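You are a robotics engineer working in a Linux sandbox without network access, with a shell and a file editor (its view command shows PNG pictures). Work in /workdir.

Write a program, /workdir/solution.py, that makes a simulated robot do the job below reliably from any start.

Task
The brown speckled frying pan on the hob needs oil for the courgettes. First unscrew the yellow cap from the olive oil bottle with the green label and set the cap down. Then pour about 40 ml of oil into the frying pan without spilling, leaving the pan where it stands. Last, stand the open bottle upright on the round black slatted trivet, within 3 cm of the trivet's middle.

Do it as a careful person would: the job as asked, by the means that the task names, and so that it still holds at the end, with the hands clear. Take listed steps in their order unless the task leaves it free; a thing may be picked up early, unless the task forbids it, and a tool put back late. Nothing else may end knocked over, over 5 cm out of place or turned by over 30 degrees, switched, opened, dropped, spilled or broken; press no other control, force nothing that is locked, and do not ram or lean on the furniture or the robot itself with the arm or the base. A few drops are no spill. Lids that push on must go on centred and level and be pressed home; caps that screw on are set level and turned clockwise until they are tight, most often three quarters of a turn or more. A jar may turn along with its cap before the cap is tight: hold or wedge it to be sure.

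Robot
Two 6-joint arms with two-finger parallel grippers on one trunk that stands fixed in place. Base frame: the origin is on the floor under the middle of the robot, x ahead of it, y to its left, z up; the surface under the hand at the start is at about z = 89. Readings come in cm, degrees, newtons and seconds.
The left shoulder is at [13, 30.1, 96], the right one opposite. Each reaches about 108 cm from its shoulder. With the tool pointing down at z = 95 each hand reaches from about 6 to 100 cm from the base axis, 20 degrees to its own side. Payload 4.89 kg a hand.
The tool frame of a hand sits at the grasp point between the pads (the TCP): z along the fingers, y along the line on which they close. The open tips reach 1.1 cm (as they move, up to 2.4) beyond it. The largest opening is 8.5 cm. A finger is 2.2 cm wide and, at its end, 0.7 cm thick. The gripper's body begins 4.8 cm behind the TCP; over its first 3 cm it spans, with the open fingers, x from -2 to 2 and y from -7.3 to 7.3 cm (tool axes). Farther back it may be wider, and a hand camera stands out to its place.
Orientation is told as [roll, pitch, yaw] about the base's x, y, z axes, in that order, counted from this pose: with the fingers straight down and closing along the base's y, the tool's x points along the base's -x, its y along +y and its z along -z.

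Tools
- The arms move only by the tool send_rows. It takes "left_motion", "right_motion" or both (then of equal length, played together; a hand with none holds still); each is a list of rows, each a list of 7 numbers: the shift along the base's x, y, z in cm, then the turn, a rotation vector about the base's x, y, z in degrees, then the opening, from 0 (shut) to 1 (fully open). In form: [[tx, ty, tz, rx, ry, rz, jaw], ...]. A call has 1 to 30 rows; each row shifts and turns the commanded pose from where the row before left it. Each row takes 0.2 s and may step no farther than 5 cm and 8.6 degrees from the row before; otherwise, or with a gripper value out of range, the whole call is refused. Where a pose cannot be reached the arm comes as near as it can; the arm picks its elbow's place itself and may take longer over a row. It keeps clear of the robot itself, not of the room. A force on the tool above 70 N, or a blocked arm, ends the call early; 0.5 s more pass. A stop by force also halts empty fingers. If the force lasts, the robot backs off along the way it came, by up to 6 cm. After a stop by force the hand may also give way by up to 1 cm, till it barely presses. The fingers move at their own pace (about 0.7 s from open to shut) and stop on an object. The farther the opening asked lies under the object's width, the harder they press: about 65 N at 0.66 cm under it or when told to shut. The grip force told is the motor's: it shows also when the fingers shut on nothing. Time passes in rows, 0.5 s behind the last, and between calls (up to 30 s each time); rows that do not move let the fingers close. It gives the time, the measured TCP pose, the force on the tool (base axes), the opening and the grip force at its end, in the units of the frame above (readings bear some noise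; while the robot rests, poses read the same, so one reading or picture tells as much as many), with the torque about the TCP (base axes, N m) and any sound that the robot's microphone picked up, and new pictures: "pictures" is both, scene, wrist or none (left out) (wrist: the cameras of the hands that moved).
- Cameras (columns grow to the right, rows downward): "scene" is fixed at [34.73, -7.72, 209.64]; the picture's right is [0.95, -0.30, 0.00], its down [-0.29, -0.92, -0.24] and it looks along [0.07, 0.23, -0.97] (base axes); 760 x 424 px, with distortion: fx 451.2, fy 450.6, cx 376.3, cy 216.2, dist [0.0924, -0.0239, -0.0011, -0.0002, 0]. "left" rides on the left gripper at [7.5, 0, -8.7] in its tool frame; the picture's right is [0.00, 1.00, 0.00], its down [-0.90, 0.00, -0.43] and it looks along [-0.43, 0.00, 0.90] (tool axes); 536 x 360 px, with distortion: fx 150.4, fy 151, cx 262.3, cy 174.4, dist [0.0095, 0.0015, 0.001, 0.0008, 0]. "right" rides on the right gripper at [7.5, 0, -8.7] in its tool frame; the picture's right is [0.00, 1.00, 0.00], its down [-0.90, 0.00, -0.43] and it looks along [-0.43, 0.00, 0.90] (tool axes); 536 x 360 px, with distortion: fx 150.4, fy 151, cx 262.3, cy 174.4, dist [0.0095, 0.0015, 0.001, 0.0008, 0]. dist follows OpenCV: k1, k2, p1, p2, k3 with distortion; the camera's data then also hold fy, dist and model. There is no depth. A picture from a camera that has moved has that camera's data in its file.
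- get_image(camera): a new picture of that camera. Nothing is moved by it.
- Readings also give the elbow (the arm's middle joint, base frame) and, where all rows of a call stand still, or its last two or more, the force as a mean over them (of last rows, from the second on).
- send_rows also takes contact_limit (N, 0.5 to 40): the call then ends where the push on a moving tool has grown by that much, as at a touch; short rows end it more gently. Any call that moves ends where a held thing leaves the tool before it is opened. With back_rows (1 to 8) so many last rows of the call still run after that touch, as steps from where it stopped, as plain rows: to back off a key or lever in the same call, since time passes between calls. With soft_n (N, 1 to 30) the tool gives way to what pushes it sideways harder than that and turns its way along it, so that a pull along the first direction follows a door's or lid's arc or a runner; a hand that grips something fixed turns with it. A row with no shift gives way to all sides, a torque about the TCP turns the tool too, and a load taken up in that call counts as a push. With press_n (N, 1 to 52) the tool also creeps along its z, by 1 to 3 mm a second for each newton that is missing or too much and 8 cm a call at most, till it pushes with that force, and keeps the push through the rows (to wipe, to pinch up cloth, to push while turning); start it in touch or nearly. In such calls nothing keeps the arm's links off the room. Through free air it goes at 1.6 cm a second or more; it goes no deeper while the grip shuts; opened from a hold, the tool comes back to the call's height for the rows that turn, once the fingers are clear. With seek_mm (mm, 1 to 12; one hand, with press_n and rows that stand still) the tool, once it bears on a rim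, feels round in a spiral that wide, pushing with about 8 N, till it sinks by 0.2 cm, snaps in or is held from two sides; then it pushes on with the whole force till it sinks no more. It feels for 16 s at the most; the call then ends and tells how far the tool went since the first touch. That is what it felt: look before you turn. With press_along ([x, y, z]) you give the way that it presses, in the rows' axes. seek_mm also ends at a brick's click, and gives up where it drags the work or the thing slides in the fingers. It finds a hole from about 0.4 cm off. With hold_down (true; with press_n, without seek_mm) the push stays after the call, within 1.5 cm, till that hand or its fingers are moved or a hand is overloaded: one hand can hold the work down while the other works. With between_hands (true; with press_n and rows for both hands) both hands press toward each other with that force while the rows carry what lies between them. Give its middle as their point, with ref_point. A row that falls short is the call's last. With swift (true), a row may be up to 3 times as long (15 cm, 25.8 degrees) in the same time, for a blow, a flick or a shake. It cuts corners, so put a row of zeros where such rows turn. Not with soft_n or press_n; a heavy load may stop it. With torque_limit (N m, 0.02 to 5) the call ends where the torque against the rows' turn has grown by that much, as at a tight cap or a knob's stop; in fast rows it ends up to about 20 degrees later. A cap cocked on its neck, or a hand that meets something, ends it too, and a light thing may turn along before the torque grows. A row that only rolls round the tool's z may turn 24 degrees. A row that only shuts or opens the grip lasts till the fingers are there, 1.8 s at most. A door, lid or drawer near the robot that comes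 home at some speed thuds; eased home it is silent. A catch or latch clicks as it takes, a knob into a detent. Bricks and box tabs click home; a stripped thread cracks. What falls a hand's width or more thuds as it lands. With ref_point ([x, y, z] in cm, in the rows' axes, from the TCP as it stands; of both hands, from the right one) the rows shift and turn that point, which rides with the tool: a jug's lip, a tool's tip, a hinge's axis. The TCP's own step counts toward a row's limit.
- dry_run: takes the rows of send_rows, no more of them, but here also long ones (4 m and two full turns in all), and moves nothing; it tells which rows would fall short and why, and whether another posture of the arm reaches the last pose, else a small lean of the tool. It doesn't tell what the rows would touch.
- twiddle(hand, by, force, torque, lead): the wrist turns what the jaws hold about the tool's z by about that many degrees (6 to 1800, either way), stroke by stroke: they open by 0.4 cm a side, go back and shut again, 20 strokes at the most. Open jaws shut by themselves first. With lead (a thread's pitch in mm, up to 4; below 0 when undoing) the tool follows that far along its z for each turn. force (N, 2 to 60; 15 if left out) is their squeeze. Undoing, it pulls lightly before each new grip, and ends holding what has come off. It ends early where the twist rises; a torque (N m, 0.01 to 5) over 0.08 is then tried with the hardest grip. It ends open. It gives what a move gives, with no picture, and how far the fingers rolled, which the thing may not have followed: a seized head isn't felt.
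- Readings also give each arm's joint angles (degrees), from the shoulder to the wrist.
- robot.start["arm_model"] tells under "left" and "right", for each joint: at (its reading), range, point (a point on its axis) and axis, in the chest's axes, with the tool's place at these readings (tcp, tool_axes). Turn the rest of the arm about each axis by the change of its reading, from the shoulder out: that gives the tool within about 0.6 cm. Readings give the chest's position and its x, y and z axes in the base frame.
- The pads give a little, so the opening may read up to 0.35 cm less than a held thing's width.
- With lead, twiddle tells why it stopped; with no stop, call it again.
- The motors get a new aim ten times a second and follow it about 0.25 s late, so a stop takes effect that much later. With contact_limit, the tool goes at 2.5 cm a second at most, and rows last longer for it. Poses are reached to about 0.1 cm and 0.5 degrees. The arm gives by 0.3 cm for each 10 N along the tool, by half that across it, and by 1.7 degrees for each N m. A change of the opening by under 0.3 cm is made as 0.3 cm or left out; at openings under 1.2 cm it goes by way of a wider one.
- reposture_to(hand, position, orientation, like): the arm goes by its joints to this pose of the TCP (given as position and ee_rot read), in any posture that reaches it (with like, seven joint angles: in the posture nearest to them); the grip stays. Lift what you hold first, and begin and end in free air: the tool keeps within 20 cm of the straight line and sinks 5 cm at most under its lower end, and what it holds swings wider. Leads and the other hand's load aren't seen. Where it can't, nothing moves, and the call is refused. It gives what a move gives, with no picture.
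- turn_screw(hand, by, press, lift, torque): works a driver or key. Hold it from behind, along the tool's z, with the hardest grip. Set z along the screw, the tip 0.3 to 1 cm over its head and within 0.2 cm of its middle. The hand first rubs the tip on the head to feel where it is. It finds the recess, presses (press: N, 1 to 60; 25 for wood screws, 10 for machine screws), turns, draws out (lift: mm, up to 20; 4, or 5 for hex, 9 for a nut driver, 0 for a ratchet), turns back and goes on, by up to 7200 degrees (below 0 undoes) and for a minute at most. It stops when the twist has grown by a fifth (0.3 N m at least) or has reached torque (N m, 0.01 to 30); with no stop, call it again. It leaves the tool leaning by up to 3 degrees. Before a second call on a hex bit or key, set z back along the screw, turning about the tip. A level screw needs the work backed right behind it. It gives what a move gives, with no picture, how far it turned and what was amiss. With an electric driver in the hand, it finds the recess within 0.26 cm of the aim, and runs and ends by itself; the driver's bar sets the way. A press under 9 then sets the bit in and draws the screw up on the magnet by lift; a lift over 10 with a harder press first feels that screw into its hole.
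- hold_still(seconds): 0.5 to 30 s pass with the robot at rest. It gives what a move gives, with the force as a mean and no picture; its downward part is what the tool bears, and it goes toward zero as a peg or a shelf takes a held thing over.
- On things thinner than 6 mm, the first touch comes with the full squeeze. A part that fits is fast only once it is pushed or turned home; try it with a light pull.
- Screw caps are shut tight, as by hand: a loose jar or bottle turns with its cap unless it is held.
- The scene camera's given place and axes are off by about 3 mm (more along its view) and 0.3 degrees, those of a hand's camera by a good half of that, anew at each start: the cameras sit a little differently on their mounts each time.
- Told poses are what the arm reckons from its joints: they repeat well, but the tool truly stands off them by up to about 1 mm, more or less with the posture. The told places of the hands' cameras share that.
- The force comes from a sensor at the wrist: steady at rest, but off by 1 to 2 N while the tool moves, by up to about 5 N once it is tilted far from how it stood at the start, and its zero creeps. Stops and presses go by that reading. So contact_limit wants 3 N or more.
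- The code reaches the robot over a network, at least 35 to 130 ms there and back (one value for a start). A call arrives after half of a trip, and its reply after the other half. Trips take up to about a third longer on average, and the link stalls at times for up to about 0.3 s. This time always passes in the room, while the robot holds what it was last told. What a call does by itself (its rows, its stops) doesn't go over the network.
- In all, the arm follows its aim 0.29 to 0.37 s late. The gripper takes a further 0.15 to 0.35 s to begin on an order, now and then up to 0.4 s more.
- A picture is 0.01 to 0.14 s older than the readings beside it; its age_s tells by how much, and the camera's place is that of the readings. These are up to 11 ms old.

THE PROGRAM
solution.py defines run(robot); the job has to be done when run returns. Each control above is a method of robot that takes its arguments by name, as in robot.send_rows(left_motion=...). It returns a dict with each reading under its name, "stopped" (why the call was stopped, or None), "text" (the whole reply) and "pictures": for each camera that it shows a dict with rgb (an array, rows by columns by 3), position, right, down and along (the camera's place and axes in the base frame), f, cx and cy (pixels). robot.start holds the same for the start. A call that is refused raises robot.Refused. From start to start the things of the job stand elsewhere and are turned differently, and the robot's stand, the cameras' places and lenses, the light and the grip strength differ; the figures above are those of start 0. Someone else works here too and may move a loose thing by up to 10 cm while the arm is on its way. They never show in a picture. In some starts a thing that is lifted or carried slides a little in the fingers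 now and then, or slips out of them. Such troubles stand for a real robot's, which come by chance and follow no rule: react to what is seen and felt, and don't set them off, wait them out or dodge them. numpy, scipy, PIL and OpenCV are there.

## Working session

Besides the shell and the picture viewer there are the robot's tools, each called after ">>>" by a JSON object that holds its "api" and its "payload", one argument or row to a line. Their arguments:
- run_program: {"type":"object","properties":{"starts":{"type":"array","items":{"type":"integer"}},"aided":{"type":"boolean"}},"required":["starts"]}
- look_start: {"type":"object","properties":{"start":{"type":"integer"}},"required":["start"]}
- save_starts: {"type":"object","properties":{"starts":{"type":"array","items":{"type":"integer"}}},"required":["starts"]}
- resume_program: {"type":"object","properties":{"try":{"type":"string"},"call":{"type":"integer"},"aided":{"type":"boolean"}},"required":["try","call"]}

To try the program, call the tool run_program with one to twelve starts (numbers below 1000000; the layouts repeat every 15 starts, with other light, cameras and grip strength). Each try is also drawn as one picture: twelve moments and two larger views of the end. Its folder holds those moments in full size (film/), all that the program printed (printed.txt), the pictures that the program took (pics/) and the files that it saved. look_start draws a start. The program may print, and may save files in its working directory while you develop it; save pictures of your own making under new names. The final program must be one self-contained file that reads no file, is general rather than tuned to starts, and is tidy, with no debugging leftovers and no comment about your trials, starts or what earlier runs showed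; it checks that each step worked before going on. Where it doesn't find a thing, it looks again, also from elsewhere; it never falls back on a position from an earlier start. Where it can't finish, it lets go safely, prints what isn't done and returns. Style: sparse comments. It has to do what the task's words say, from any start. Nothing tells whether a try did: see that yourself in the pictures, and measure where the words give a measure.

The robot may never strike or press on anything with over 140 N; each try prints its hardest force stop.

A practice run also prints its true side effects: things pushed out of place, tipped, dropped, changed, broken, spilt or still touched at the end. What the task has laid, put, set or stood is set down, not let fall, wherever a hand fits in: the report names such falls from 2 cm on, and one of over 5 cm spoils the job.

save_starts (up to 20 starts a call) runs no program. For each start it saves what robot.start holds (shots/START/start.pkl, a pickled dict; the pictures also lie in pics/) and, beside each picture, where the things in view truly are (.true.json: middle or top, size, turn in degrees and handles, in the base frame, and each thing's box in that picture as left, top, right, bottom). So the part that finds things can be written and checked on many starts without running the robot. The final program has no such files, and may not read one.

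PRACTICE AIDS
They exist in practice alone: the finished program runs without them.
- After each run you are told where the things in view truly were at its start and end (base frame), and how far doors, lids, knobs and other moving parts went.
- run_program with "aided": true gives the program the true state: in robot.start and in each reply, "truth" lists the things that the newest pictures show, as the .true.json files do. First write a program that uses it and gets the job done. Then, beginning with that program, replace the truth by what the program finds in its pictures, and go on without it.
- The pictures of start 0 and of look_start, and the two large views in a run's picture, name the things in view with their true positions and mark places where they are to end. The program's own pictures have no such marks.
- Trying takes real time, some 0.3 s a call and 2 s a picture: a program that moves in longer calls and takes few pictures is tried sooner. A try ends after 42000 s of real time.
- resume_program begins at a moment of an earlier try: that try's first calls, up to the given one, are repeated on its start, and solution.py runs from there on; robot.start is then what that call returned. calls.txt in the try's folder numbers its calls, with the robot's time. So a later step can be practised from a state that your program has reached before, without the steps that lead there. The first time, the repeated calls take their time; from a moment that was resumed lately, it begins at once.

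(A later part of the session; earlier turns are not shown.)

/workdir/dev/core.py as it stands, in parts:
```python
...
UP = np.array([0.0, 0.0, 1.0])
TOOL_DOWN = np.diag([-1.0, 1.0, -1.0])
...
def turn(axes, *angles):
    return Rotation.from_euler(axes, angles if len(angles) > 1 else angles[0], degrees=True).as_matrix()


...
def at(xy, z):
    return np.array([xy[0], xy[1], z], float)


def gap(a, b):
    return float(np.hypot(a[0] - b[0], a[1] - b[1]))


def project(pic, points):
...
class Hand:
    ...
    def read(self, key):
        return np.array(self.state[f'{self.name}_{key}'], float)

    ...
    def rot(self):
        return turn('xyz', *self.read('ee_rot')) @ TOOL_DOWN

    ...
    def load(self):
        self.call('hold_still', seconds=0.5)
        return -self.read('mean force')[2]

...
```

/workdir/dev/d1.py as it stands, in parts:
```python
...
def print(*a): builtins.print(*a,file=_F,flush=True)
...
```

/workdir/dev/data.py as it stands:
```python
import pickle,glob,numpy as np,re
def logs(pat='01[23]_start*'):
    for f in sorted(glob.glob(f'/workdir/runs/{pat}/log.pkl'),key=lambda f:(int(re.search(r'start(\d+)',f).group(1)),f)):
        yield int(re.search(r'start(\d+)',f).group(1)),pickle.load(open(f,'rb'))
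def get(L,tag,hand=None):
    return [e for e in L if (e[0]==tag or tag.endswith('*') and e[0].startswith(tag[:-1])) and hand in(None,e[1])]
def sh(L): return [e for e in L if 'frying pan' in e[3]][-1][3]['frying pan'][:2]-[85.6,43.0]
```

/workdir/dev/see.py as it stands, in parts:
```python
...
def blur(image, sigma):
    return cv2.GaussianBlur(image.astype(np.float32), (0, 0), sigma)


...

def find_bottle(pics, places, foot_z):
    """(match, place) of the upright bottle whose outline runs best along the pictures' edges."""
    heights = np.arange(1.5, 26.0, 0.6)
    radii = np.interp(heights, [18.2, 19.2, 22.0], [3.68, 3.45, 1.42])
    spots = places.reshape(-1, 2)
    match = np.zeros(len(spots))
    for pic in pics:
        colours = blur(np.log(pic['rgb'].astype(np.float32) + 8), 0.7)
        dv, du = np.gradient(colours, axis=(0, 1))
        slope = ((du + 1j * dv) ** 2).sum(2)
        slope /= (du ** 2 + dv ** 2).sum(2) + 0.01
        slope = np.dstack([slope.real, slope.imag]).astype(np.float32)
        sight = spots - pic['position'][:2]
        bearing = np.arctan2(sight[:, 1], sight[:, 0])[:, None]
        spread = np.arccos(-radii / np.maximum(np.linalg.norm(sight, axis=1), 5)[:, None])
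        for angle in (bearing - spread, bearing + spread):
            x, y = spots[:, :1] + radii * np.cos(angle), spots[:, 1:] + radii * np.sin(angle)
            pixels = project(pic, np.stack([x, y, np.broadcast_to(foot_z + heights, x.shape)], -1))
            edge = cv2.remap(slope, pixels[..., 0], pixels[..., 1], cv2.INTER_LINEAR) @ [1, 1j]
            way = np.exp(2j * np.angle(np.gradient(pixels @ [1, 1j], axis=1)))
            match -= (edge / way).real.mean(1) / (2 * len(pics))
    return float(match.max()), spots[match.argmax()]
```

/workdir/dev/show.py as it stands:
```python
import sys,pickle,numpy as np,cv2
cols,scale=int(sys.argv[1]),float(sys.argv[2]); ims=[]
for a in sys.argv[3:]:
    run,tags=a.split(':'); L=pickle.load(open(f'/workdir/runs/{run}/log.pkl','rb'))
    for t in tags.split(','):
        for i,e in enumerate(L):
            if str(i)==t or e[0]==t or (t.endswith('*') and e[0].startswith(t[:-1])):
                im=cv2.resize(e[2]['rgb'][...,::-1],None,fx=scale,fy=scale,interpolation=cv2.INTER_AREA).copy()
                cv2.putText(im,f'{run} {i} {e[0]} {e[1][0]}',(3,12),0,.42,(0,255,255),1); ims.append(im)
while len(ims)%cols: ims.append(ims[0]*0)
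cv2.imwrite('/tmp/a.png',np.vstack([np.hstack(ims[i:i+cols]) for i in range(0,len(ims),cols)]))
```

```bash
cd /workdir/dev; cat t1.py t2.py t3.py t4.py flow.py; cat kin.py; ls /workdir/runs; cat /workdir/runs/013_start5/notes.txt
```

```text
from data import *; from see import *; import cam,time
print('cap')
for tag in ('s1','s2','s3','hover','atcap','rhover','rhover2','capset'):
    E=[];S=[];F=[]
    for s,L in logs():
        e=get(L,tag)[0]; c=e[3]['lid']; f=find_caps(e[2],c[2]+1)
        g=[x for x in f if gap(x[1],c)<3]; o=[x[0] for x in f if gap(x[1],c)>=3]
        if g: E.append(g[0][1]-c[:2]); S.append(g[0][0])
        F+=o
    E=np.array(E); print(tag,len(E),'bias',E.mean(0).round(2),'sd',E.std(0).round(2),'max',np.abs(E).max().round(2),'iou',np.round([min(S),np.median(S)],2),'false',np.round(sorted(F)[-4:],2),len(F))
print('trivet')
for tag,h in (('s1',None),('s2',None),('s3',None),('r1',None),('r2',None),('r5',None),('triv1',None),('triv2',None),('triv3',None),('end','right')):
    E=[];S=[];F=[]
    for s,L in logs():
        if not get(L,tag,h): continue
        e=get(L,tag,h)[0]; c=e[3]['trivet']; G=grid((15,72),(-40,60),.25)
        m,xy=find_trivet(e[2],G); E.append(gap(xy,c)); S.append(m)
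        if s%3==0: F.append(max(find_trivet(e[2],grid((15,72),(c[1]+9,70),.25))[0],find_trivet(e[2],grid((15,72),(-60,c[1]-9),.25))[0]))
    print(tag,'err',np.round(sorted(E)[-5:],1),'match',np.round(sorted(S)[:3],2),np.median(S).round(2),'false',np.round(F,2))
from data import *; import see; from see import *
LL=list(logs())
for r,h in ((1.65,2.0),(1.65,2.6),(1.65,3.2),(1.8,2.6),(1.8,3.2),(1.5,2.6),(1.65,3.8)):
    see.CAP_R,see.CAP_H=r,h; out=[]
    for tag in ('s1','s2','hover','atcap','rhover'):
        E=[];S=[];F=[0]
        for s,L in LL:
            e=get(L,tag)[0]; c=e[3]['lid']; f=find_caps(e[2],c[2]+1)
            g=[x for x in f if gap(x[1],c)<3]; F+=[x[0] for x in f if gap(x[1],c)>=3]
            if g: E.append(g[0][1]-c[:2]); S.append(g[0][0])
        out.append(f"{tag} {np.mean(E,0).round(2)} {min(S):.2f}/{np.median(S):.2f} f{max(F):.2f}")
    print(r,h,' | '.join(out))
ims=[]
for s,L in LL:
    c=sh(L)+[94.5,39.6]; r=[]
    for tag in('pan','pan2'):
        if not get(L,tag): r.append(r[0]*0); continue
        G=around(c,22,.25)[::-1,::-1]; col,seen=top_view(get(L,tag)[0][2],G,98.5); im=(np.exp(col)-8).clip(0,255).astype(np.uint8).copy()
        im[~seen]//=3; cv2.circle(im,(88,88),57,(0,255,255),1); r.append(im)
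    ims.append(np.vstack(r))
cv2.imwrite('/tmp/a.png',np.vstack([np.hstack(ims[:7]),np.hstack(ims[7:])])[...,::-1])
from data import *; from see import *
LL=list(logs())
for tag in('pan','pan2','pan3','empty'):
    E=[];S=[]
    for s,L in LL:
        if not get(L,tag): continue
        c=sh(L)+[94.5,39.6]; m,xy=find_pan(get(L,tag)[0][2],grid((50,130),(-25,70),.25)); E.append(xy-c); S.append(m)
    print(tag,np.mean(E,0).round(2),np.std(E,0).round(2),np.abs(E).max().round(2),np.round([min(S),max(S)],2))
ims=[]
for s,L in LL:
    G=grid((18,68),(-42,38),.25); a,b=get(L,'s2')[0][2],get(L,'s3')[0][2]
    d,m=bare_counter(a,b,G); im=(np.exp(top_view(b,G,89)[0])-8).clip(0,255).astype(np.uint8).copy()
    for lv,col in((0.1,(255,0,0)),(4.5,(0,255,0))): cv2.drawContours(im,cv2.findContours((d>lv).astype(np.uint8),cv2.RETR_LIST,cv2.CHAIN_APPROX_NONE)[0],-1,col,1)
    ims.append(im[::-1,::-1]); print(s,np.percentile(m[d>3],[5,50]).round(2) if (d>3).any() else None,end=' ')
ims.append(ims[0]*0)
cv2.imwrite('/tmp/a.png',np.vstack([np.hstack(ims[i:i+5]) for i in(0,5,10)])[...,::-1])
from data import *; from see import *; import time
LL=list(logs())
for tags in([('pre','left')],[('end','left')],[('end','right')],[('end','left'),('end','right')],[('r4','right')],[('s2','left'),('s3','left')]):
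    E=[];S=[];F=[];t=time.time()
    for s,L in LL:
        if not get(L,*tags[0]): continue
        es=[get(L,*t_)[0] for t_ in tags]; c=es[0][3]['olive oil bottle']; pics=[e[2] for e in es]
        m,xy=find_bottle(pics,around(c+[.07,.05,0],6,.15),c[2]-13.9); E.append(xy-c[:2]); S.append(m)
        G=around(c,10,.2).reshape(-1,2); F.append(find_bottle(pics,G[np.hypot(*(G-c[:2]).T)>3],c[2]-13.9)[0])
    E=np.array(E); print(tags,'bias',np.median(E,0).round(2),'worst x',np.sort(abs(E[:,0]))[-3:].round(2),'y',np.sort(abs(E[:,1]))[-3:].round(2),'match',np.round([min(S),np.median(S)],2),'false',np.round([np.median(F),max(F)],2),round(time.time()-t))
import glob,re,numpy as np
from scipy.optimize import least_squares
D={}
for f in glob.glob('/workdir/runs/01[23]_start*/notes.txt')+glob.glob('/workdir/runs/012_start*/printed.txt'):
    r=[[float(x) for x in l.split()[1:3]]+[float(l.split()[5])] for l in open(f) if l.startswith('PULSE')]
    if r: D[int(re.search(r'start(\d+)',f).group(1))]=np.array(r)
ks=sorted(D)
def pulse(e,k,n,c):
    v=0
    for _ in range(10): v+=k/10*max(0,e-v/c)**n
    return v
def res(p):
    k,n,c=p[:3]; out=[]
    for s,t0 in zip(ks,p[3:]):
        V=0
        for th,v,_ in D[s][-5:]:
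            out.append(pulse(th-t0-V/c,k,n,c)-(v-V)); V=v
    return np.array(out)
r=least_squares(res,[10,1.5,22]+[D[s][D[s][:,1]>0][0,0]-1.2 for s in ks]); print(np.round(r.x,2)); e=res(r.x); print(np.round(e,1)); print(e.std())
print([(x,round(pulse(x,*r.x[:3]),1)) for x in (.5,1,1.5,2,2.5,3)])
for s in ks[:5]: print(s,np.round(np.diff(D[s][:,2]),1))
import numpy as np, pickle
from scipy.spatial.transform import Rotation as Rot
S=pickle.load(open('/workdir/shots/0/start.pkl','rb'))
CH=np.array([0,0,96.])
R0=np.diag([-1.,1,-1])
def rv(v): return Rot.from_rotvec(np.radians(v)).as_matrix()
def fk(h,q,full=False):
    m=S['arm_model'][h]; R=np.eye(3); t=np.zeros(3); pts=[];axs=[]
    for j in range(7):
        a=np.array(m['axis'][j],float); p=np.array(m['point'][j],float)
        pts.append(R@p+t+CH); axs.append(R@a)
        if not a.any(): continue
        Rj=rv(a/np.linalg.norm(a)*(q[j]-m['at'][j]))
        t=t+R@(p-Rj@p); R=R@Rj
    P=R@np.array(m['tcp'])+t+CH; T=R@np.array(m['tool_axes']).T
    return (P,T,np.array(pts),np.array(axs)) if full else (P,T)
def ik(h,P,T,q0,it=60):
    q=np.array(q0,float); idx=[0,1,3,4,5,6]
    for _ in range(it):
        p,t,pts,axs=fk(h,q,True)
        e=np.r_[np.asarray(P)-p,30*Rot.from_matrix(T@t.T).as_rotvec()]
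        if np.linalg.norm(e)<1e-3: break
        J=np.array([np.r_[np.cross(axs[j],p-pts[j]),30*axs[j]] for j in idx]).T
        d=np.degrees(J.T@np.linalg.solve(J@J.T+0.5*np.eye(6),e))
        q[idx]+=d/max(1,np.abs(d).max()/15)
    rng=np.array(S['arm_model'][h]['range'])
    ok=np.linalg.norm(e)<0.05 and (q>=rng[:,0]-1e-6).all() and (q<=rng[:,1]+1e-6).all()
    return q,ok
def capsules(h,q):
    P,T,p,a=fk(h,q,True)
    inn=(p[1]-p[0])/13.8
    el=p[3]+inn*13.1
    w2=(p[6]-T[:,2]*10-p[5])/10
    wc=p[5]+w2*10
    return {'base':(p[0]-[0,0,16],p[0]+[0,0,1],6.5),'sh':(p[0],p[1]+inn*1.5,6.5),'upper':(p[1],el,5.5),'elbow':(el+inn*1.5,p[3]+inn*0.5,6.3),'fore':(p[3],p[4],4.2),
     'w1':(p[4]-inn*1.5,p[5],4.2),'w2':(p[5]-w2*2,wc,4.2),'w3':(wc-T[:,2]*2,P-T[:,2]*9,4.2),
     'jaw':(P-T[:,2]*5+T[:,1]*5.3,P-T[:,2]*5-T[:,1]*5.3,2.3),'tipa':(P-T[:,2]*4+T[:,1]*5,P+T[:,1]*4.7,1.1),'tipb':(P-T[:,2]*4-T[:,1]*5,P-T[:,1]*4.7,1.1),'cam':(P-T[:,2]*11+T[:,0]*4,P-T[:,2]*10+T[:,0]*8,2.8)}
def segd(a,b):
    t=np.linspace(0,1,15)[:,None]
    A=a[0]+(a[1]-a[0])*t;B=b[0]+(b[1]-b[0])*t
    return np.linalg.norm(A[:,None]-B[None],axis=2).min()-a[2]-b[2]
MAST=(np.array([-3.,0,80]),np.array([-5.,0,150]),3.0)
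HEAD=(np.array([-6.,-5,153]),np.array([-6.,5,153]),7.0)
def report(h,q):
    c=capsules(h,q)
    ymax=max((max(v[0][1],v[1][1])+v[2],k) for k,v in c.items())
    selfd=min((segd(c[a],c[b]),a,b) for a in('base','sh','upper') for b in('w2','w3','jaw','cam'))
    mast=min((min(segd(MAST,v),segd(HEAD,v)),k) for k,v in c.items())
    hood=min((max(67-max(v[0][0],v[1][0])-v[2],160-max(v[0][2],v[1][2])-v[2]),k) for k,v in c.items())
    return f"q={np.round(q).astype(int).tolist()} ymax={ymax[0]:.0f}{ymax[1]} self={selfd[0]:.0f}{selfd[1]}-{selfd[2]} mast={mast[0]:.0f}{mast[1]} hood={hood[0]:.0f}"
def side(yaw,roll=0,pitch=0):
    return rv([0,0,yaw])@rv([0,pitch,0])@rv([roll,0,0])@np.array([[0,0,1.],[0,-1,0],[1,0,0]])
def top(yaw): return rv([0,0,yaw])@R0
def between(ql,qr):
    a=capsules('left',ql);b=capsules('right',qr)
    return min((round(segd(a[i],b[j]),1),i,j) for i in a for j in b)
QS=[35,-10,0,140,40,-90,0]
002_start0
003_start0
004_start0
005_start0
006_start0
007_start0
008_start0
009_start0
010_start0
012_start1
012_start4
013_start10
013_start11
013_start12
013_start13
013_start14
013_start2
013_start3
013_start5
013_start6
013_start7
013_start8
013_start9
hover t 14.5 [35.76, 18.15, 126.98] F [0.0, 0.7, -0.1] w 8.53 q [18, -15, 0, 84, 69, 90, 108] lid [ 35.8  18.  116.1] None
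station [47.  9.]
capgrip t 22.7 [35.83, 17.98, 116.36] F [0.0, 0.2, 0.1] w 3.19 q [18, -18, 0, 102, 84, 90, 108] lid [ 35.8  18.  116.2] None
weight by cap 8.14 1.8
carried t 29.6 [46.97, 8.98, 118.05] F [-0.1, 1.0, -8.2] w 3.19 q [24, 2, 0, 82, 84, 90, 24] lid [ 46.9   9.  117.9] None
down t 32.2 [46.95, 8.99, 116.34] F [-1.0, -0.1, -6.1] w 3.19 q [24, 2, 0, 85, 87, 90, 24] lid [ 46.9   9.  117.9] stopped in row 9 (left hand): the force on the tool changed by as much as was asked; the commanded pose now lies on the row's line, as far along as the tool got
beside t 42.8 [44.8, -6.1, 124.06] F [1.4, 1.0, 1.0] w 8.53 q [48, 1, 0, 95, 6, -115, 0] lid [ 46.8   8.9 116.1] None
pre t 54.9 [36.81, 9.89, 101.94] F [1.2, 0.0, 1.1] w 8.53 q [52, -2, 0, 134, 42, -136, 0] lid [ 46.8   8.9 116.1] None
sidegrip t 66.4 [46.82, 8.88, 102.02] F [1.4, -0.9, 3.1] w 7.44 q [39, 5, 0, 128, 43, -124, 0] lid [ 46.8   8.9 116.1] None
tw t 93.9 [46.84, 8.93, 117.43] F [0.0, 0.1, -0.4] w 3.25 q [40, 21, 0, 60, 81, 91, -150] lid [ 46.8   9.  116.2] it has come off its thread and is still held
cap load 0.9299999999999999
capup t 96.6 [46.84, 8.92, 121.35] F [0.0, 0.1, -0.6] w 3.25 q [40, 22, 0, 52, 74, 91, -150] lid [ 46.8   9.  120.9] None
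cap place [ 42. -20.]
capdown t 106.9 [42.04, -19.95, 91.33] F [0.1, 0.2, 1.1] w 3.19 q [13, -2, 0, 128, 126, 90, -76] lid [ 42.  -20.  120.7] stopped in row 18 (right hand): the force on the tool changed by as much as was asked; the commanded pose now lies on the row's line, as far along as the tool got
weight 7.3
lane t 121.5 [81.52, 24.52, 121.01] F [1.8, 0.8, -6.6] w 7.28 q [-1, 18, 0, 81, 8, -77, 0] lid [ 41.9 -18.4  90. ] None
look t 127.6 [88.86, 28.18, 110.45] F [1.0, 0.6, -6.5] w 7.28 q [-4, 35, 0, 60, -16, -75, 52] lid [ 41.9 -18.4  90. ] None
   puddle [0 0 0 0]
PULSE 83.75 0 7.28 -6.58 132.8 None
   puddle [0 0 0 0]
PULSE 85.75 0 7.28 -6.81 138.2 None
   puddle [0 0 0 0]
PULSE 87.75 0 7.28 -6.65 143.5 None
   puddle [0 0 0 0]
PULSE 89.75 0 7.28 -6.89 148.8 None
   puddle [87.41 -1.25 -0.25  3.49]
PULSE 91.75 11.9 7.28 -6.35 154.2 None
   puddle [171.05  -1.5    0.25   4.96]
PULSE 92.58 24.0 7.28 -7.02 159.9 None
   puddle [276.44  -1.75   0.5    6.48]
PULSE 93.38 40.9 7.28 -6.67 165.6 None
ontrivet t 179.6 [38.34, -4.58, 105.87] F [1.0, 0.7, -3.5] w 7.28 q [53, 4, 0, 120, 35, -119, 0] lid [ 41.9 -18.4  90. ] stopped in row 5 (left hand): the force on the tool changed by as much as was asked; the commanded pose now lies on the row's line, as far along as the tool got
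end t 183.1 [29.19, -0.46, 105.86] F [2.5, 1.0, 1.3] w 8.53 q [63, -4, 0, 129, 35, -128, 0] lid [ 41.9 -18.4  90. ] None
{'olive oil bottle': array([ 40.9,  -5.7, 104.7]), 'olive oil bottle tilt': array([  0., 111.]), 'frying pan': array([90.6, 43. , 97.2]), 'frying pan tilt': array([  0., 159.]), 'trivet': array([38.3, -4.6, 90.8]), 'lid': array([ 41.9, -18.4,  90. ]), 'lid tilt': array([  0., -62.]), 'trivet tilt': array([  0., -70.])}
```

```bash
cd /workdir/dev; python3 - <<'E'
from data import *
for s,L in logs():
    h=get(L,'hover')[0][3]; 
    e=L[-1][3]
    print(s, 'shift',np.round(sh(L),1),'cap',h['lid'][:2],'trivet',e['trivet'][:2],'end',e['olive oil bottle'], 'n',len(L), 'clock',L[-1][4])
E
python3 show.py 3 0.8 013_start5:s1,pan,s2,s3,hover,atcap,pre,pan2,empty; cat /workdir/shots/5/pics/000_scene.true.json | head -c 3000
```

```text
1 shift [10.  0.] cap [43.8 30.2] trivet [50.7 -0.1] end [ 52.4  -0.4 104.7] n 37 clock 190.1
2 shift [0. 0.] cap [42.2 25.8] trivet [ 39.4 -12.4] end [ 41.  -13.3 104.7] n 38 clock 196.1
3 shift [5. 0.] cap [37.4 38.2] trivet [42.1 -5.7] end [ 46.9   9.1 102.9] n 21 clock 118.8
4 shift [0. 5.] cap [35.6 49. ] trivet [41.6 17.4] end [ 41.5  17.4 104.7] n 35 clock 183.6
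5 shift [5. 0.] cap [35.8 18. ] trivet [38.3 -4.6] end [ 40.9  -5.7 104.7] n 36 clock 183.1
6 shift [5. 0.] cap [51.  15.5] trivet [46.6 -4.5] end [ 46.6  -4.5 104.7] n 37 clock 191.3
7 shift [5. 0.] cap [39.6 41.2] trivet [38.3 -7.6] end [ 38.2  -7.6 104.7] n 37 clock 194.7
8 shift [0. 5.] cap [27.3 23.8] trivet [42.3 -2. ] end [ 42.3  -2.  104.7] n 37 clock 190.6
9 shift [10.  0.] cap [54.1 40.8] trivet [51.4  2.3] end [ 53.2   2.  104.7] n 38 clock 199.4
10 shift [5. 5.] cap [49.2 34.7] trivet [40.3 -2.2] end [ 41.2  -2.6 104.7] n 35 clock 178.9
11 shift [10.  0.] cap [40.5 34.5] trivet [52.6 -1.4] end [ 52.6  -1.3 104.7] n 39 clock 201.2
12 shift [5. 0.] cap [43.9 36.9] trivet [ 47.8 -10.8] end [ 47.8 -10.8 104.7] n 38 clock 198.1
13 shift [10.  5.] cap [47.9 37.2] trivet [52.2  2.7] end [ 52.2   2.7 104.7] n 37 clock 200.3
14 shift [0. 0.] cap [26.9 36.4] trivet [34.3 -4. ] end [ 34.4  -4.1 104.7] n 37 clock 184.0
{"time_s": 0.0, "things": [{"name": "olive oil bottle", "centre": [35.8, 18.0, 102.9], "size": [7.6, 7.6, 27.8], "yaw": -147.0, "tilt": 0, "foot_top_z": [89.0, 116.8], "box": [330, 245, 358, 271]}, {"name": "frying pan", "centre": [90.6, 43.0, 97.2], "size": [47.3, 28.3, 7.4], "yaw": 159.0, "tilt": 0, "foot_top_z": [93.5, 100.9], "handles": [[77.4, 48.0, 99.1]], "box": [281, 32, 386, 139]}, {"name": "trivet", "top": [38.3, -4.6, 90.8], "size": [12.2, 12.2], "yaw": -70.0}, {"name": "lid", "centre": [35.8, 18.0, 116.1], "size": [3.3, 3.3, 2.0], "yaw": -147.0, "tilt": 0, "foot_top_z": [115.1, 117.1], "box": [333, 250, 345, 261]}, {"name": "yellow gas valve", "centre": [52.0, 55.9, 116.8], "handles": [[52.0, 55.9, 118.5]], "moves": "turns", "axis": [0.0, -1.0, 0.0], "pivot": [52.0, 55.9, 112.0], "now": 0.0, "shut_open": [0.0, 90.0], "box": [225, 153, 242, 169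]}, {"name": "straight courgette", "centre": [43.6, -39.9, 91.5], "size": [23.7, 5.2, 5.3], "yaw": -90.0, "tilt": 15, "foot_top_z": [88.2, 94.8], "box": [480, 276, 537, 296]}]}
```

View /tmp/a.png

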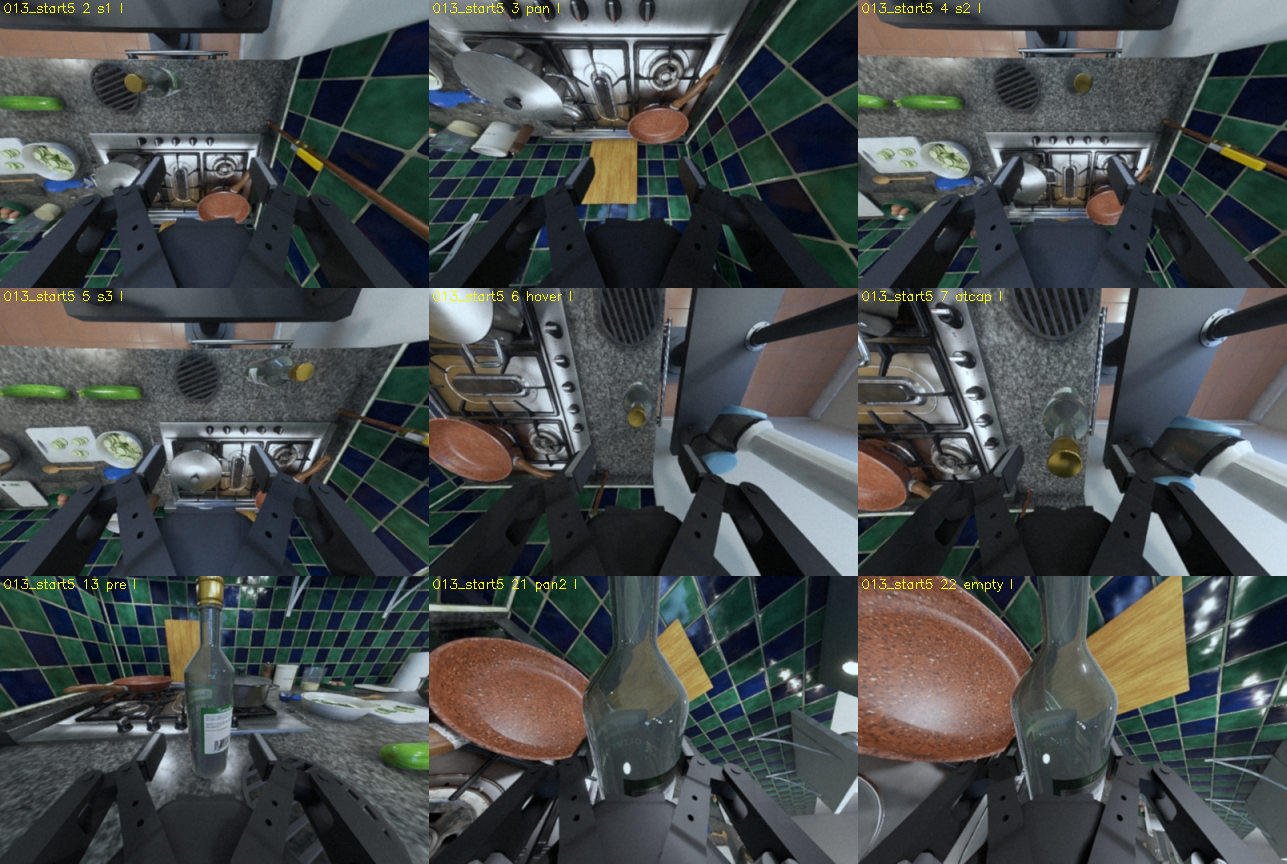

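View /workdir/shots/5/pics/000_scene.png

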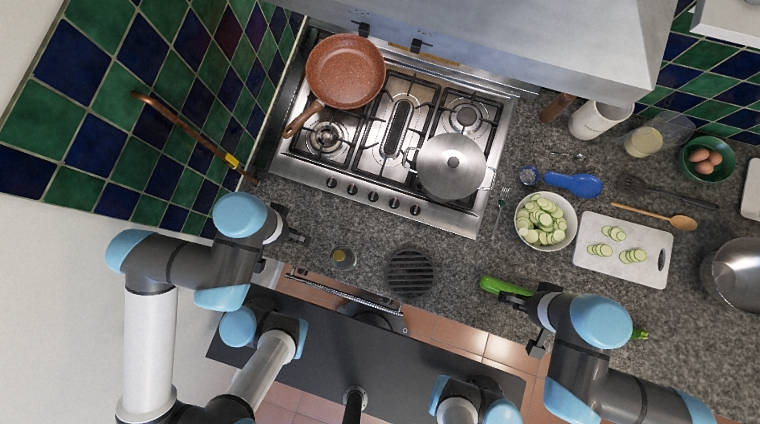

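```bash
cd /workdir/dev; python3 - <<'E'
from data import *
import json,glob
for s,L in logs():
    T={}
    for f in glob.glob(f'/workdir/shots/{s}/pics/*.true.json'):
        for t in json.load(open(f))['things']: T[t['name']]=t.get('top') or t['centre']
    h=get(L,'hover')[0][3]; e=L[-1][3]
    print(s,'lid',T.get('lid'),h['lid'][:2],'triv',T.get('trivet'),e['trivet'][:2],'pan',T.get('frying pan'),e['frying pan'][:2])
E
python3 t1.py 2>&1 | head -22
```

```text
1 lid [43.8, 30.2, 116.1] [43.8 30.2] triv [50.7, -0.1, 89.9] [50.7 -0.1] pan [95.6, 43.0, 97.2] [95.6 43. ]
2 lid [42.2, 25.8, 116.1] [42.2 25.8] triv [39.4, -12.4, 90.8] [ 39.4 -12.4] pan [85.6, 43.0, 97.2] [85.6 43. ]
3 lid [37.4, 38.2, 116.1] [37.4 38.2] triv [42.1, -5.7, 90.8] [42.1 -5.7] pan [90.6, 43.0, 97.2] [90.6 43. ]
4 lid [35.6, 49.0, 116.1] [35.6 49. ] triv [41.6, 17.4, 89.9] [41.6 17.4] pan [85.6, 48.0, 97.2] [85.6 48. ]
5 lid [35.8, 18.0, 116.1] [35.8 18. ] triv [38.3, -4.6, 90.8] [38.3 -4.6] pan [90.6, 43.0, 97.2] [90.6 43. ]
6 lid [51.0, 15.5, 116.1] [51.  15.5] triv [46.6, -4.5, 89.9] [46.6 -4.5] pan [90.6, 43.0, 97.2] [90.6 43. ]
7 lid [39.6, 41.2, 116.1] [39.6 41.2] triv [38.3, -7.6, 89.9] [38.3 -7.6] pan [90.6, 43.0, 97.2] [90.6 43. ]
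8 lid [27.3, 23.8, 116.1] [27.3 23.8] triv [42.3, -2.0, 90.8] [42.3 -2. ] pan [85.6, 48.0, 97.2] [85.6 48. ]
9 lid [54.1, 40.8, 116.1] [54.1 40.8] triv [51.4, 2.3, 89.9] [51.4  2.3] pan [95.6, 43.0, 97.2] [95.6 43. ]
10 lid [49.2, 34.7, 116.1] [49.2 34.7] triv [40.3, -2.2, 89.9] [40.3 -2.2] pan [90.6, 48.0, 97.2] [90.6 48. ]
11 lid [40.5, 34.5, 116.1] [40.5 34.5] triv [52.6, -1.4, 90.8] [52.6 -1.4] pan [95.6, 43.0, 97.2] [95.6 43. ]
12 lid [43.9, 36.9, 116.1] [43.9 36.9] triv [47.8, -10.8, 89.9] [ 47.8 -10.8] pan [90.6, 43.0, 97.2] [90.6 43. ]
13 lid [47.9, 37.2, 116.1] [47.9 37.2] triv [52.2, 2.7, 89.9] [52.2  2.7] pan [95.6, 48.0, 97.2] [95.6 48. ]
14 lid [26.9, 36.4, 116.1] [26.9 36.4] triv [34.3, -4.0, 90.8] [34.3 -4. ] pan [85.6, 43.0, 97.2] [85.6 43. ]
cap
s1 14 bias [ 0.14 -0.17] sd [0.17 0.21] max 0.66 iou [0.7 0.8] false [0.55 0.57 0.58 0.58] 9
s2 14 bias [ 0.05 -0.23] sd [0.15 0.31] max 1.05 iou [0.56 0.82] false [0.51 0.53] 2
s3 12 bias [ 0.07 -0.28] sd [0.15 0.3 ] max 0.72 iou [0.68 0.84] false [0.56 0.57 0.59 0.59] 7
hover 14 bias [0.23 0.08] sd [0.17 0.16] max 0.53 iou [0.78 0.86] false [0.48 0.48 0.56] 3
atcap 14 bias [ 0.19 -0.  ] sd [0.15 0.2 ] max 0.43 iou [0.79 0.9 ] false [] 0
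rhover 14 bias [0.06 0.06] sd [0.12 0.1 ] max 0.36 iou [0.8  0.85] false [] 0
rhover2 14 bias [0.03 0.04] sd [0.13 0.11] max 0.34 iou [0.81 0.87] false [] 0
capset 14 bias [0.1  0.03] sd [0.13 0.11] max 0.38 iou [0.77 0.83] false [] 0
trivet
s1 err [0.7 0.9 0.9 1.1 1.2] match [0.31 0.32 0.35] 0.42 false [0.18 0.15 0.15 0.16]
s2 err [0.7 0.9 0.9 1.  1.2] match [0.34 0.34 0.35] 0.46 false [0.17 0.15 0.17 0.2 ]
s3 err [0.7 0.7 0.7 0.8 1.3] match [0.29 0.33 0.39] 0.5 false [0.17 0.17 0.17 0.18]
r1 err [0.5 0.5 0.6 0.7 0.7] match [0.31 0.35 0.38] 0.46 false [0.19 0.15 0.14 0.16]
r2 err [0.5 0.5 0.8 0.9 1.1] match [0.28 0.32 0.37] 0.44 false [0.15 0.14 0.13 0.13]
r5 err [0.5 0.8 0.9 1.1 2.7] match [0.2  0.28 0.35] 0.43 false [0.18 0.17 0.17 0.17]
triv1 err [0.7 0.7 0.7 0.7 9.4] match [0.22 0.41 0.42] 0.5 false [0.16 0.12 0.16]
triv2 err [1.7 2.1 2.2 2.3 2.5] match [0.21 0.23 0.23] 0.29 false [0.17 0.17 0.18]
triv3 err [1.6 2.  2.2 2.5 2.6] match [0.21 0.23 0.25] 0.27 false [0.14 0.17 0.16]
end err [1.1 1.6 1.9 2.2 2.6] match [0.2  0.22 0.25] 0.28 false [0.16 0.2  0.2 ]
```

```bash
cd /workdir/dev; python3 - <<'E'
from data import *
for s,L in logs():
    if s in (1,2,5,9,10,6):
        for tag,h in (('lifted',None),('pan2',None),('empty',None),('pan3',None),('triv1',None),('triv2',None),('triv3',None)):
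            e=get(L,tag,h)
            if e: 
                e=e[0]; print(s,tag,e[3]['olive oil bottle'],e[3]['olive oil bottle tilt'],e[5]['left_position'],e[5]['left_gripper_width'])
E
cat /workdir/runs/013_start3/notes.txt | tail -5; tail -8 /workdir/runs/013_start3/calls.txt
```

```text
cap load 1.21
capup t 98.8 [46.71, 9.04, 121.34] F [-0.3, 0.3, -0.7] w 3.24 q [40, 22, 0, 52, 75, 90, -151] lid [ 46.9   9.  120.9] None
cap place [ 42. -20.]
capdown t 108.8 [42.15, -19.98, 91.36] F [0.2, 0.0, 0.6] w 3.2 q [13, -2, 0, 128, 126, 90, -77] lid [ 42.1 -20.2 120.7] stopped in row 18 (right hand): the force on the tool changed by as much as was asked; the commanded pose now lies on the row's line, as far along as the tool got
weight -2.4
53 111.5 s send_rows
54 111.6 s get_image
55 115.8 s send_rows
56 115.9 s get_image
57 117.8 s send_rows
58 118.8 s hold_still
59 118.9 s get_image
60 120.3 s send_rowsTraceback (most recent call last):
  File "<stdin>", line 7, in <module>
KeyError: 'olive oil bottle tilt'
```

```bash
cd /workdir/dev; python3 - <<'E'
from data import *
for s,L in logs():
    if s in (1,2,5,9,10,6):
        for tag,h in (('lifted',None),('pan2',None),('empty',None),('pan3',None),('triv1',None),('triv2',None),('triv3',None)):
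            e=get(L,tag,h)
            if e: 
                e=e[0]; print(s,tag,e[3]['olive oil bottle'],e[3].get('olive oil bottle tilt'),e[5]['left_position'],e[5]['left_gripper_width'])
E
python3 show.py 3 0.8 013_start5:lifted,pan3,triv2 013_start6:lifted,pan3,triv2
```

```text
Traceback (most recent call last):
  File "<stdin>", line 7, in <module>
TypeError: 'float' object is not subscriptable
```

View /tmp/a.png

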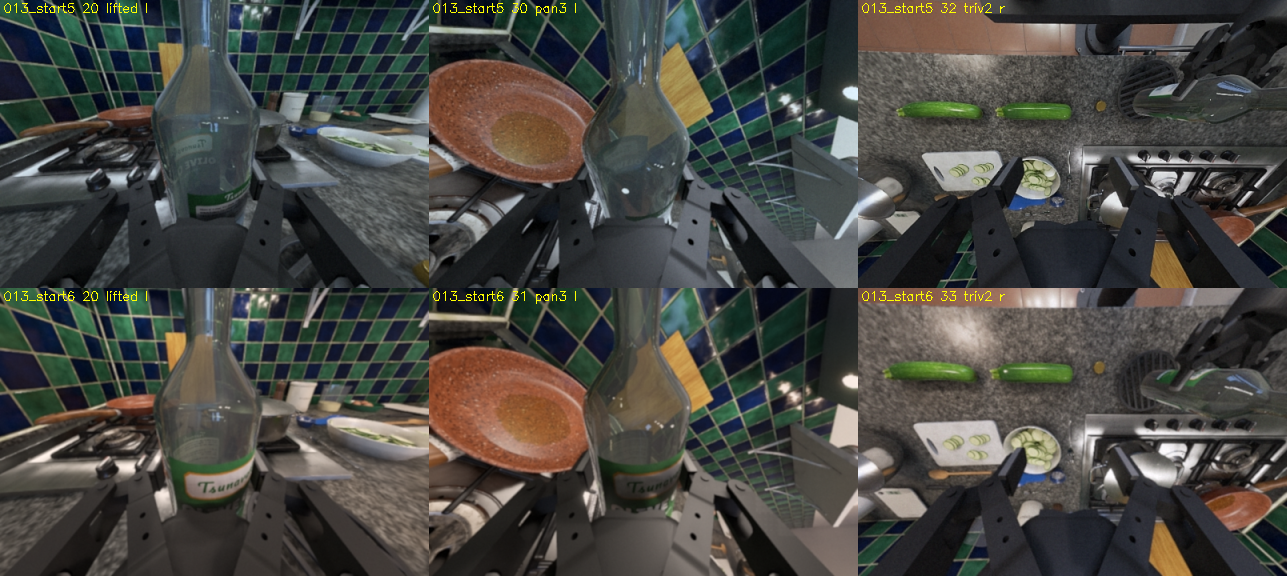

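```bash
cd /workdir/dev; python3 - <<'E'
s=open('see.py').read()
i=s.index('def find_bottle')
s=s[:i]+'''def fit_bottle(pics, feet, axes):
    """(match, index) of the bottle pose whose outline runs best along the pictures' edges."""
    heights = np.arange(1.5, 26.0, 0.6)[:, None]
    radii = np.interp(heights, [18.2, 19.2, 22.0], [3.68, 3.45, 1.42])
    match = np.zeros(len(feet))
    for pic in pics:
        dv, du = np.gradient(blur(np.log(pic['rgb'].astype(np.float32) + 8), 0.7), axis=(0, 1))
        slope = ((du + 1j * dv) ** 2).sum(2) / ((du ** 2 + dv ** 2).sum(2) + 0.01)
        slope = np.dstack([slope.real, slope.imag]).astype(np.float32)
        across = np.cross(axes, feet - pic['position'])[:, None]
        distance = np.maximum(np.linalg.norm(across, axis=2, keepdims=True), 4.5)
        across, sine = across / distance, radii / distance
        middle = feet[:, None] + heights * axes[:, None] - radii * sine * np.cross(across, axes[:, None])
        for side in (-1, 1):
            pixels = project(pic, middle + side * radii * np.sqrt(1 - sine ** 2) * across)
            edge = cv2.remap(slope, pixels[..., 0], pixels[..., 1], cv2.INTER_LINEAR) @ [1, 1j]
            way = np.exp(2j * np.angle(np.gradient(pixels @ [1, 1j], axis=1)))
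            match -= (edge / way).real.mean(1) / (2 * len(pics))
    return float(match.max()), match.argmax()


def find_bottle(pics, places, foot_z):
    """(match, place) of the bottle standing within the given places."""
    feet = np.array([at(xy, foot_z) for xy in places.reshape(-1, 2)])
    match, best = fit_bottle(pics, feet, np.tile(UP, (len(feet), 1)))
    return match, feet[best, :2]


def find_held_bottle(pics, pos, rot, grip_height):
    """(match, lean, foot) of the bottle between the fingers; lean and foot are in the tool's frame."""
    lean, out, slide = (v.ravel() for v in np.meshgrid(np.arange(-24, 24.1), np.arange(-1.5, 1.6, 0.25), np.arange(-3, 5.1, 0.4)))
    axes = np.column_stack([np.cos(np.radians(lean)), 0 * lean, -np.sin(np.radians(lean))])
    feet = np.outer(out, [0, 0, 1]) - (grip_height + slide)[:, None] * axes
    match, best = fit_bottle(pics, pos + feet @ rot.T, axes @ rot.T)
    return match, lean[best], feet[best]
'''
open('see.py','w').write(s)
E
cat > t5.py <<'E'
from data import *; from see import *; import time
for s,L in logs('013*'):
    if not get(L,'triv2'): continue
    out=[]
    for tag in ('lifted','pan2','pan3','triv2'):
        e=get(L,tag)[0]; st=e[5]; pos=np.array(st['left_position']); rot=turn('xyz',*st['left_ee_rot'])@TOOL_DOWN
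        t=time.time(); m,lean,foot=find_held_bottle([e[2]],pos,rot,13); out.append(f'{tag} {m:.2f} {lean:.0f} {np.round(foot[[0,2]],1)}')
    c=(e[3]['olive oil bottle']-pos)@rot
    print(s,' | '.join(out),'truth',np.round(c,1),e[3].get('olive oil bottle tilt'),'end off',np.round(gap(L[-1][3]['olive oil bottle'],L[-1][3]['trivet']),1),round(time.time()-t,2))
E
python3 t5.py; python3 t4.py
```

```text
2 lifted 0.32 8 [-13.1   2.6] | pan2 0.31 -6 [-13.1  -0.6] | pan3 0.31 -4 [-13.6  -1.7] | triv2 0.58 8 [-14.7   2.3] truth [ 0.6  0.  -0. ] [   7. -138.] end off 1.8 0.17
5 lifted 0.32 -1 [-10.8   0.3] | pan2 0.36 -6 [-13.5  -0.9] | pan3 0.30 17 [-13.4   5.1] | triv2 0.55 9 [-17.8   2.6] truth [-0.9 -0.1  0.1] [ 10. 109.] end off 2.8 0.18
6 lifted 0.38 2 [-14.    0.7] | pan2 0.35 -3 [-13.2  -0.2] | pan3 0.36 -8 [-13.1  -1.3] | triv2 0.47 0 [-15.6   0. ] truth [0.8 0.1 0.1] [  1. -83.] end off 0.0 0.18
7 lifted 0.34 7 [-12.7   2.3] | pan2 0.33 -8 [-12.7  -1.5] | pan3 0.32 -9 [-12.2  -1.4] | triv2 0.45 0 [-16.   -0.5] truth [ 0.9 -0.  -0.1] [ 0. 91.] end off 0.1 0.17
8 lifted 0.41 -8 [-13.1  -1.8] | pan2 0.38 -13 [-12.5  -2.4] | pan3 0.40 -8 [-12.7  -1. ] | triv2 0.44 1 [-15.2   0.3] truth [0.9 0.1 0.1] [  0. -59.] end off 0.0 0.22
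9 lifted 0.36 -11 [-13.4  -3.1] | pan2 0.34 -12 [-14.1  -3.7] | pan3 0.34 -9 [-14.6  -3.3] | triv2 0.47 18 [-15.2   6.2] truth [-1.6 -0.1 -0.1] [  8. -57.] end off 1.8 0.18
10 lifted 0.38 0 [-13.2   0.5] | pan2 0.35 -3 [-13.6  -0.2] | pan3 0.36 -3 [-14.   0.] | triv2 0.42 5 [-13.5   0.9] truth [0.6 0.  0. ] [  3. -36.] end off 1.0 0.23
11 lifted 0.37 -2 [-13.6  -0.5] | pan2 0.32 -12 [-12.9  -2.7] | pan3 0.34 -15 [-12.4  -3.6] | triv2 0.52 1 [-15.2   0.3] truth [ 0.9  0.  -0. ] [   0. -178.] end off 0.1 0.19
12 lifted 0.41 -2 [-13.2  -0.7] | pan2 0.37 -9 [-12.6  -2.8] | pan3 0.38 -12 [-12.1  -3.1] | triv2 0.52 0 [-15.2   0.2] truth [ 0.8 -0.   0. ] [   0. -117.] end off 0.0 0.17
13 lifted 0.39 -12 [-12.5  -2.7] | pan2 0.36 -11 [-12.6  -2.9] | pan3 0.36 -10 [-12.6  -2.5] | triv2 0.44 -1 [-16.   -0.3] truth [ 1.   0.  -0.1] [  0. 153.] end off 0.0 0.17
14 lifted 0.36 -14 [-12.   -2.5] | pan2 0.39 -3 [-13.2  -0.7] | pan3 0.37 -3 [-13.2  -0.7] | triv2 0.43 0 [-13.2  -0.2] truth [ 0.9 -0.   0.1] [  0. 118.] end off 0.1 0.17
[('pre', 'left')] bias [-0.01  0.2 ] worst x [0.38 0.67 5.62] y [0.2  0.35 2.35] match [0.44 0.6 ] false [0.39 0.53] 4
[('end', 'left')] bias [0.22 0.05] worst x [1.12 1.27 1.28] y [0.35 0.4  0.5 ] match [0.48 0.56] false [0.4  0.46] 3
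[('end', 'right')] bias [-0.23 -1.15] worst x [0.38 0.38 0.38] y [1.45 1.45 1.6 ] match [0.5  0.57] false [0.4 0.5] 4
[('end', 'left'), ('end', 'right')] bias [-0.08  0.2 ] worst x [0.23 0.23 0.37] y [0.2  0.25 0.25] match [0.47 0.51] false [0.3  0.36] 6
[('r4', 'right')] bias [-0.01  0.05] worst x [0.68 0.83 0.97] y [2.2  2.45 5.3 ] match [0.36 0.49] false [0.41 0.5 ] 4
[('s2', 'left'), ('s3', 'left')] bias [ 0.07 -0.7 ] worst x [0.38 0.52 1.42] y [1.6  1.6  5.95] match [0.27 0.46] false [0.31 0.41] 6
```

```bash
cd /workdir/dev; cat > t6.py <<'E'
from data import *; from see import *
H=np.arange(0,28.5,.1)[:,None]; Rr=np.arange(.8,4.6,.04)
outs=[]
for tags in ((('lifted',None),('pan2',None),('pan3',None),('empty',None)),(('triv2',None),('triv3',None)),(('end','left'),('pre','left'))):
  acc=np.zeros((len(H),len(Rr)))
  for s,L in logs('013*'):
    if s not in (6,7,8,11,12,13,14): continue
    for tag,h in tags:
        e=get(L,tag,h)[0]; st=e[5]; pos=np.array(st['left_position']); rot=turn('xyz',*st['left_ee_rot'])@TOOL_DOWN; pic=e[2]
        ax=rot[:,0]; foot=pos-13*ax
        if tag in('end','pre'): ax=UP; foot=e[3]['olive oil bottle']-13.9*UP
        dv, du = np.gradient(blur(np.log(pic['rgb'].astype(np.float32) + 8), 0.7), axis=(0, 1))
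        g=np.sqrt((du**2+dv**2).sum(2)); g=(g/(g+.1)).astype(np.float32)
        ac=np.cross(ax,foot-pic['position']); d=np.linalg.norm(ac); ac/=d
        for j,r in enumerate(Rr):
            for side in(-1,1):
                p=project(pic,foot+H*ax-r*r/d*np.cross(ac,ax)+side*r*np.sqrt(1-(r/d)**2)*ac)[None]
                acc[:,j]+=cv2.remap(g,p[...,0],p[...,1],cv2.INTER_LINEAR)[0]
  im=cv2.resize((acc/acc.max()*255).astype(np.uint8)[::-1],None,fx=4,fy=3,interpolation=cv2.INTER_NEAREST); im=cv2.cvtColor(im,cv2.COLOR_GRAY2BGR)
  for hh in range(0,28,2): cv2.putText(im,str(hh),(0,int((len(H)-hh*10)*3)),0,.4,(0,255,255)); cv2.line(im,(20,(len(H)-hh*10)*3),(30,(len(H)-hh*10)*3),(0,255,255))
  for hh in np.arange(1.5,26,.6): cv2.circle(im,(int((np.interp(hh,[18.2,19.2,22.0],[3.68,3.45,1.42])-.8)/.04*4+2),int((len(H)-hh*10)*3)),1,(0,0,255),-1)
  outs.append(im)
  print([(float(h),float(np.round(Rr[acc[int(h*10)].argmax()],2))) for h in np.arange(12,27,.5)])
cv2.imwrite('/tmp/a.png',np.hstack(outs))
E
python3 t6.py
```

```text
[(12.0, 4.28), (12.5, 4.32), (13.0, 3.68), (13.5, 3.68), (14.0, 4.56), (14.5, 3.88), (15.0, 3.6), (15.5, 4.2), (16.0, 3.72), (16.5, 3.68), (17.0, 3.96), (17.5, 3.68), (18.0, 4.08), (18.5, 3.92), (19.0, 3.48), (19.5, 3.12), (20.0, 3.88), (20.5, 2.28), (21.0, 3.92), (21.5, 2.88), (22.0, 1.28), (22.5, 1.24), (23.0, 4.4), (23.5, 1.24), (24.0, 1.2), (24.5, 0.8), (25.0, 0.8), (25.5, 0.8), (26.0, 0.8), (26.5, 0.8)]
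[(12.0, 3.68), (12.5, 3.72), (13.0, 3.8), (13.5, 3.8), (14.0, 3.76), (14.5, 4.4), (15.0, 3.88), (15.5, 3.88), (16.0, 3.92), (16.5, 4.0), (17.0, 3.92), (17.5, 3.92), (18.0, 3.96), (18.5, 3.92), (19.0, 3.84), (19.5, 3.64), (20.0, 3.72), (20.5, 3.76), (21.0, 2.36), (21.5, 1.28), (22.0, 1.24), (22.5, 4.28), (23.0, 4.32), (23.5, 3.76), (24.0, 2.84), (24.5, 3.88), (25.0, 3.56), (25.5, 4.56), (26.0, 4.56), (26.5, 4.04)]
[(12.0, 4.4), (12.5, 3.76), (13.0, 3.8), (13.5, 3.8), (14.0, 3.76), (14.5, 3.88), (15.0, 3.88), (15.5, 3.64), (16.0, 3.64), (16.5, 3.6), (17.0, 3.92), (17.5, 3.88), (18.0, 3.84), (18.5, 4.04), (19.0, 3.4), (19.5, 3.24), (20.0, 2.8), (20.5, 2.36), (21.0, 2.16), (21.5, 1.8), (22.0, 1.52), (22.5, 1.24), (23.0, 1.2), (23.5, 1.28), (24.0, 1.28), (24.5, 1.32), (25.0, 1.28), (25.5, 1.36), (26.0, 1.24), (26.5, 1.36)]
```

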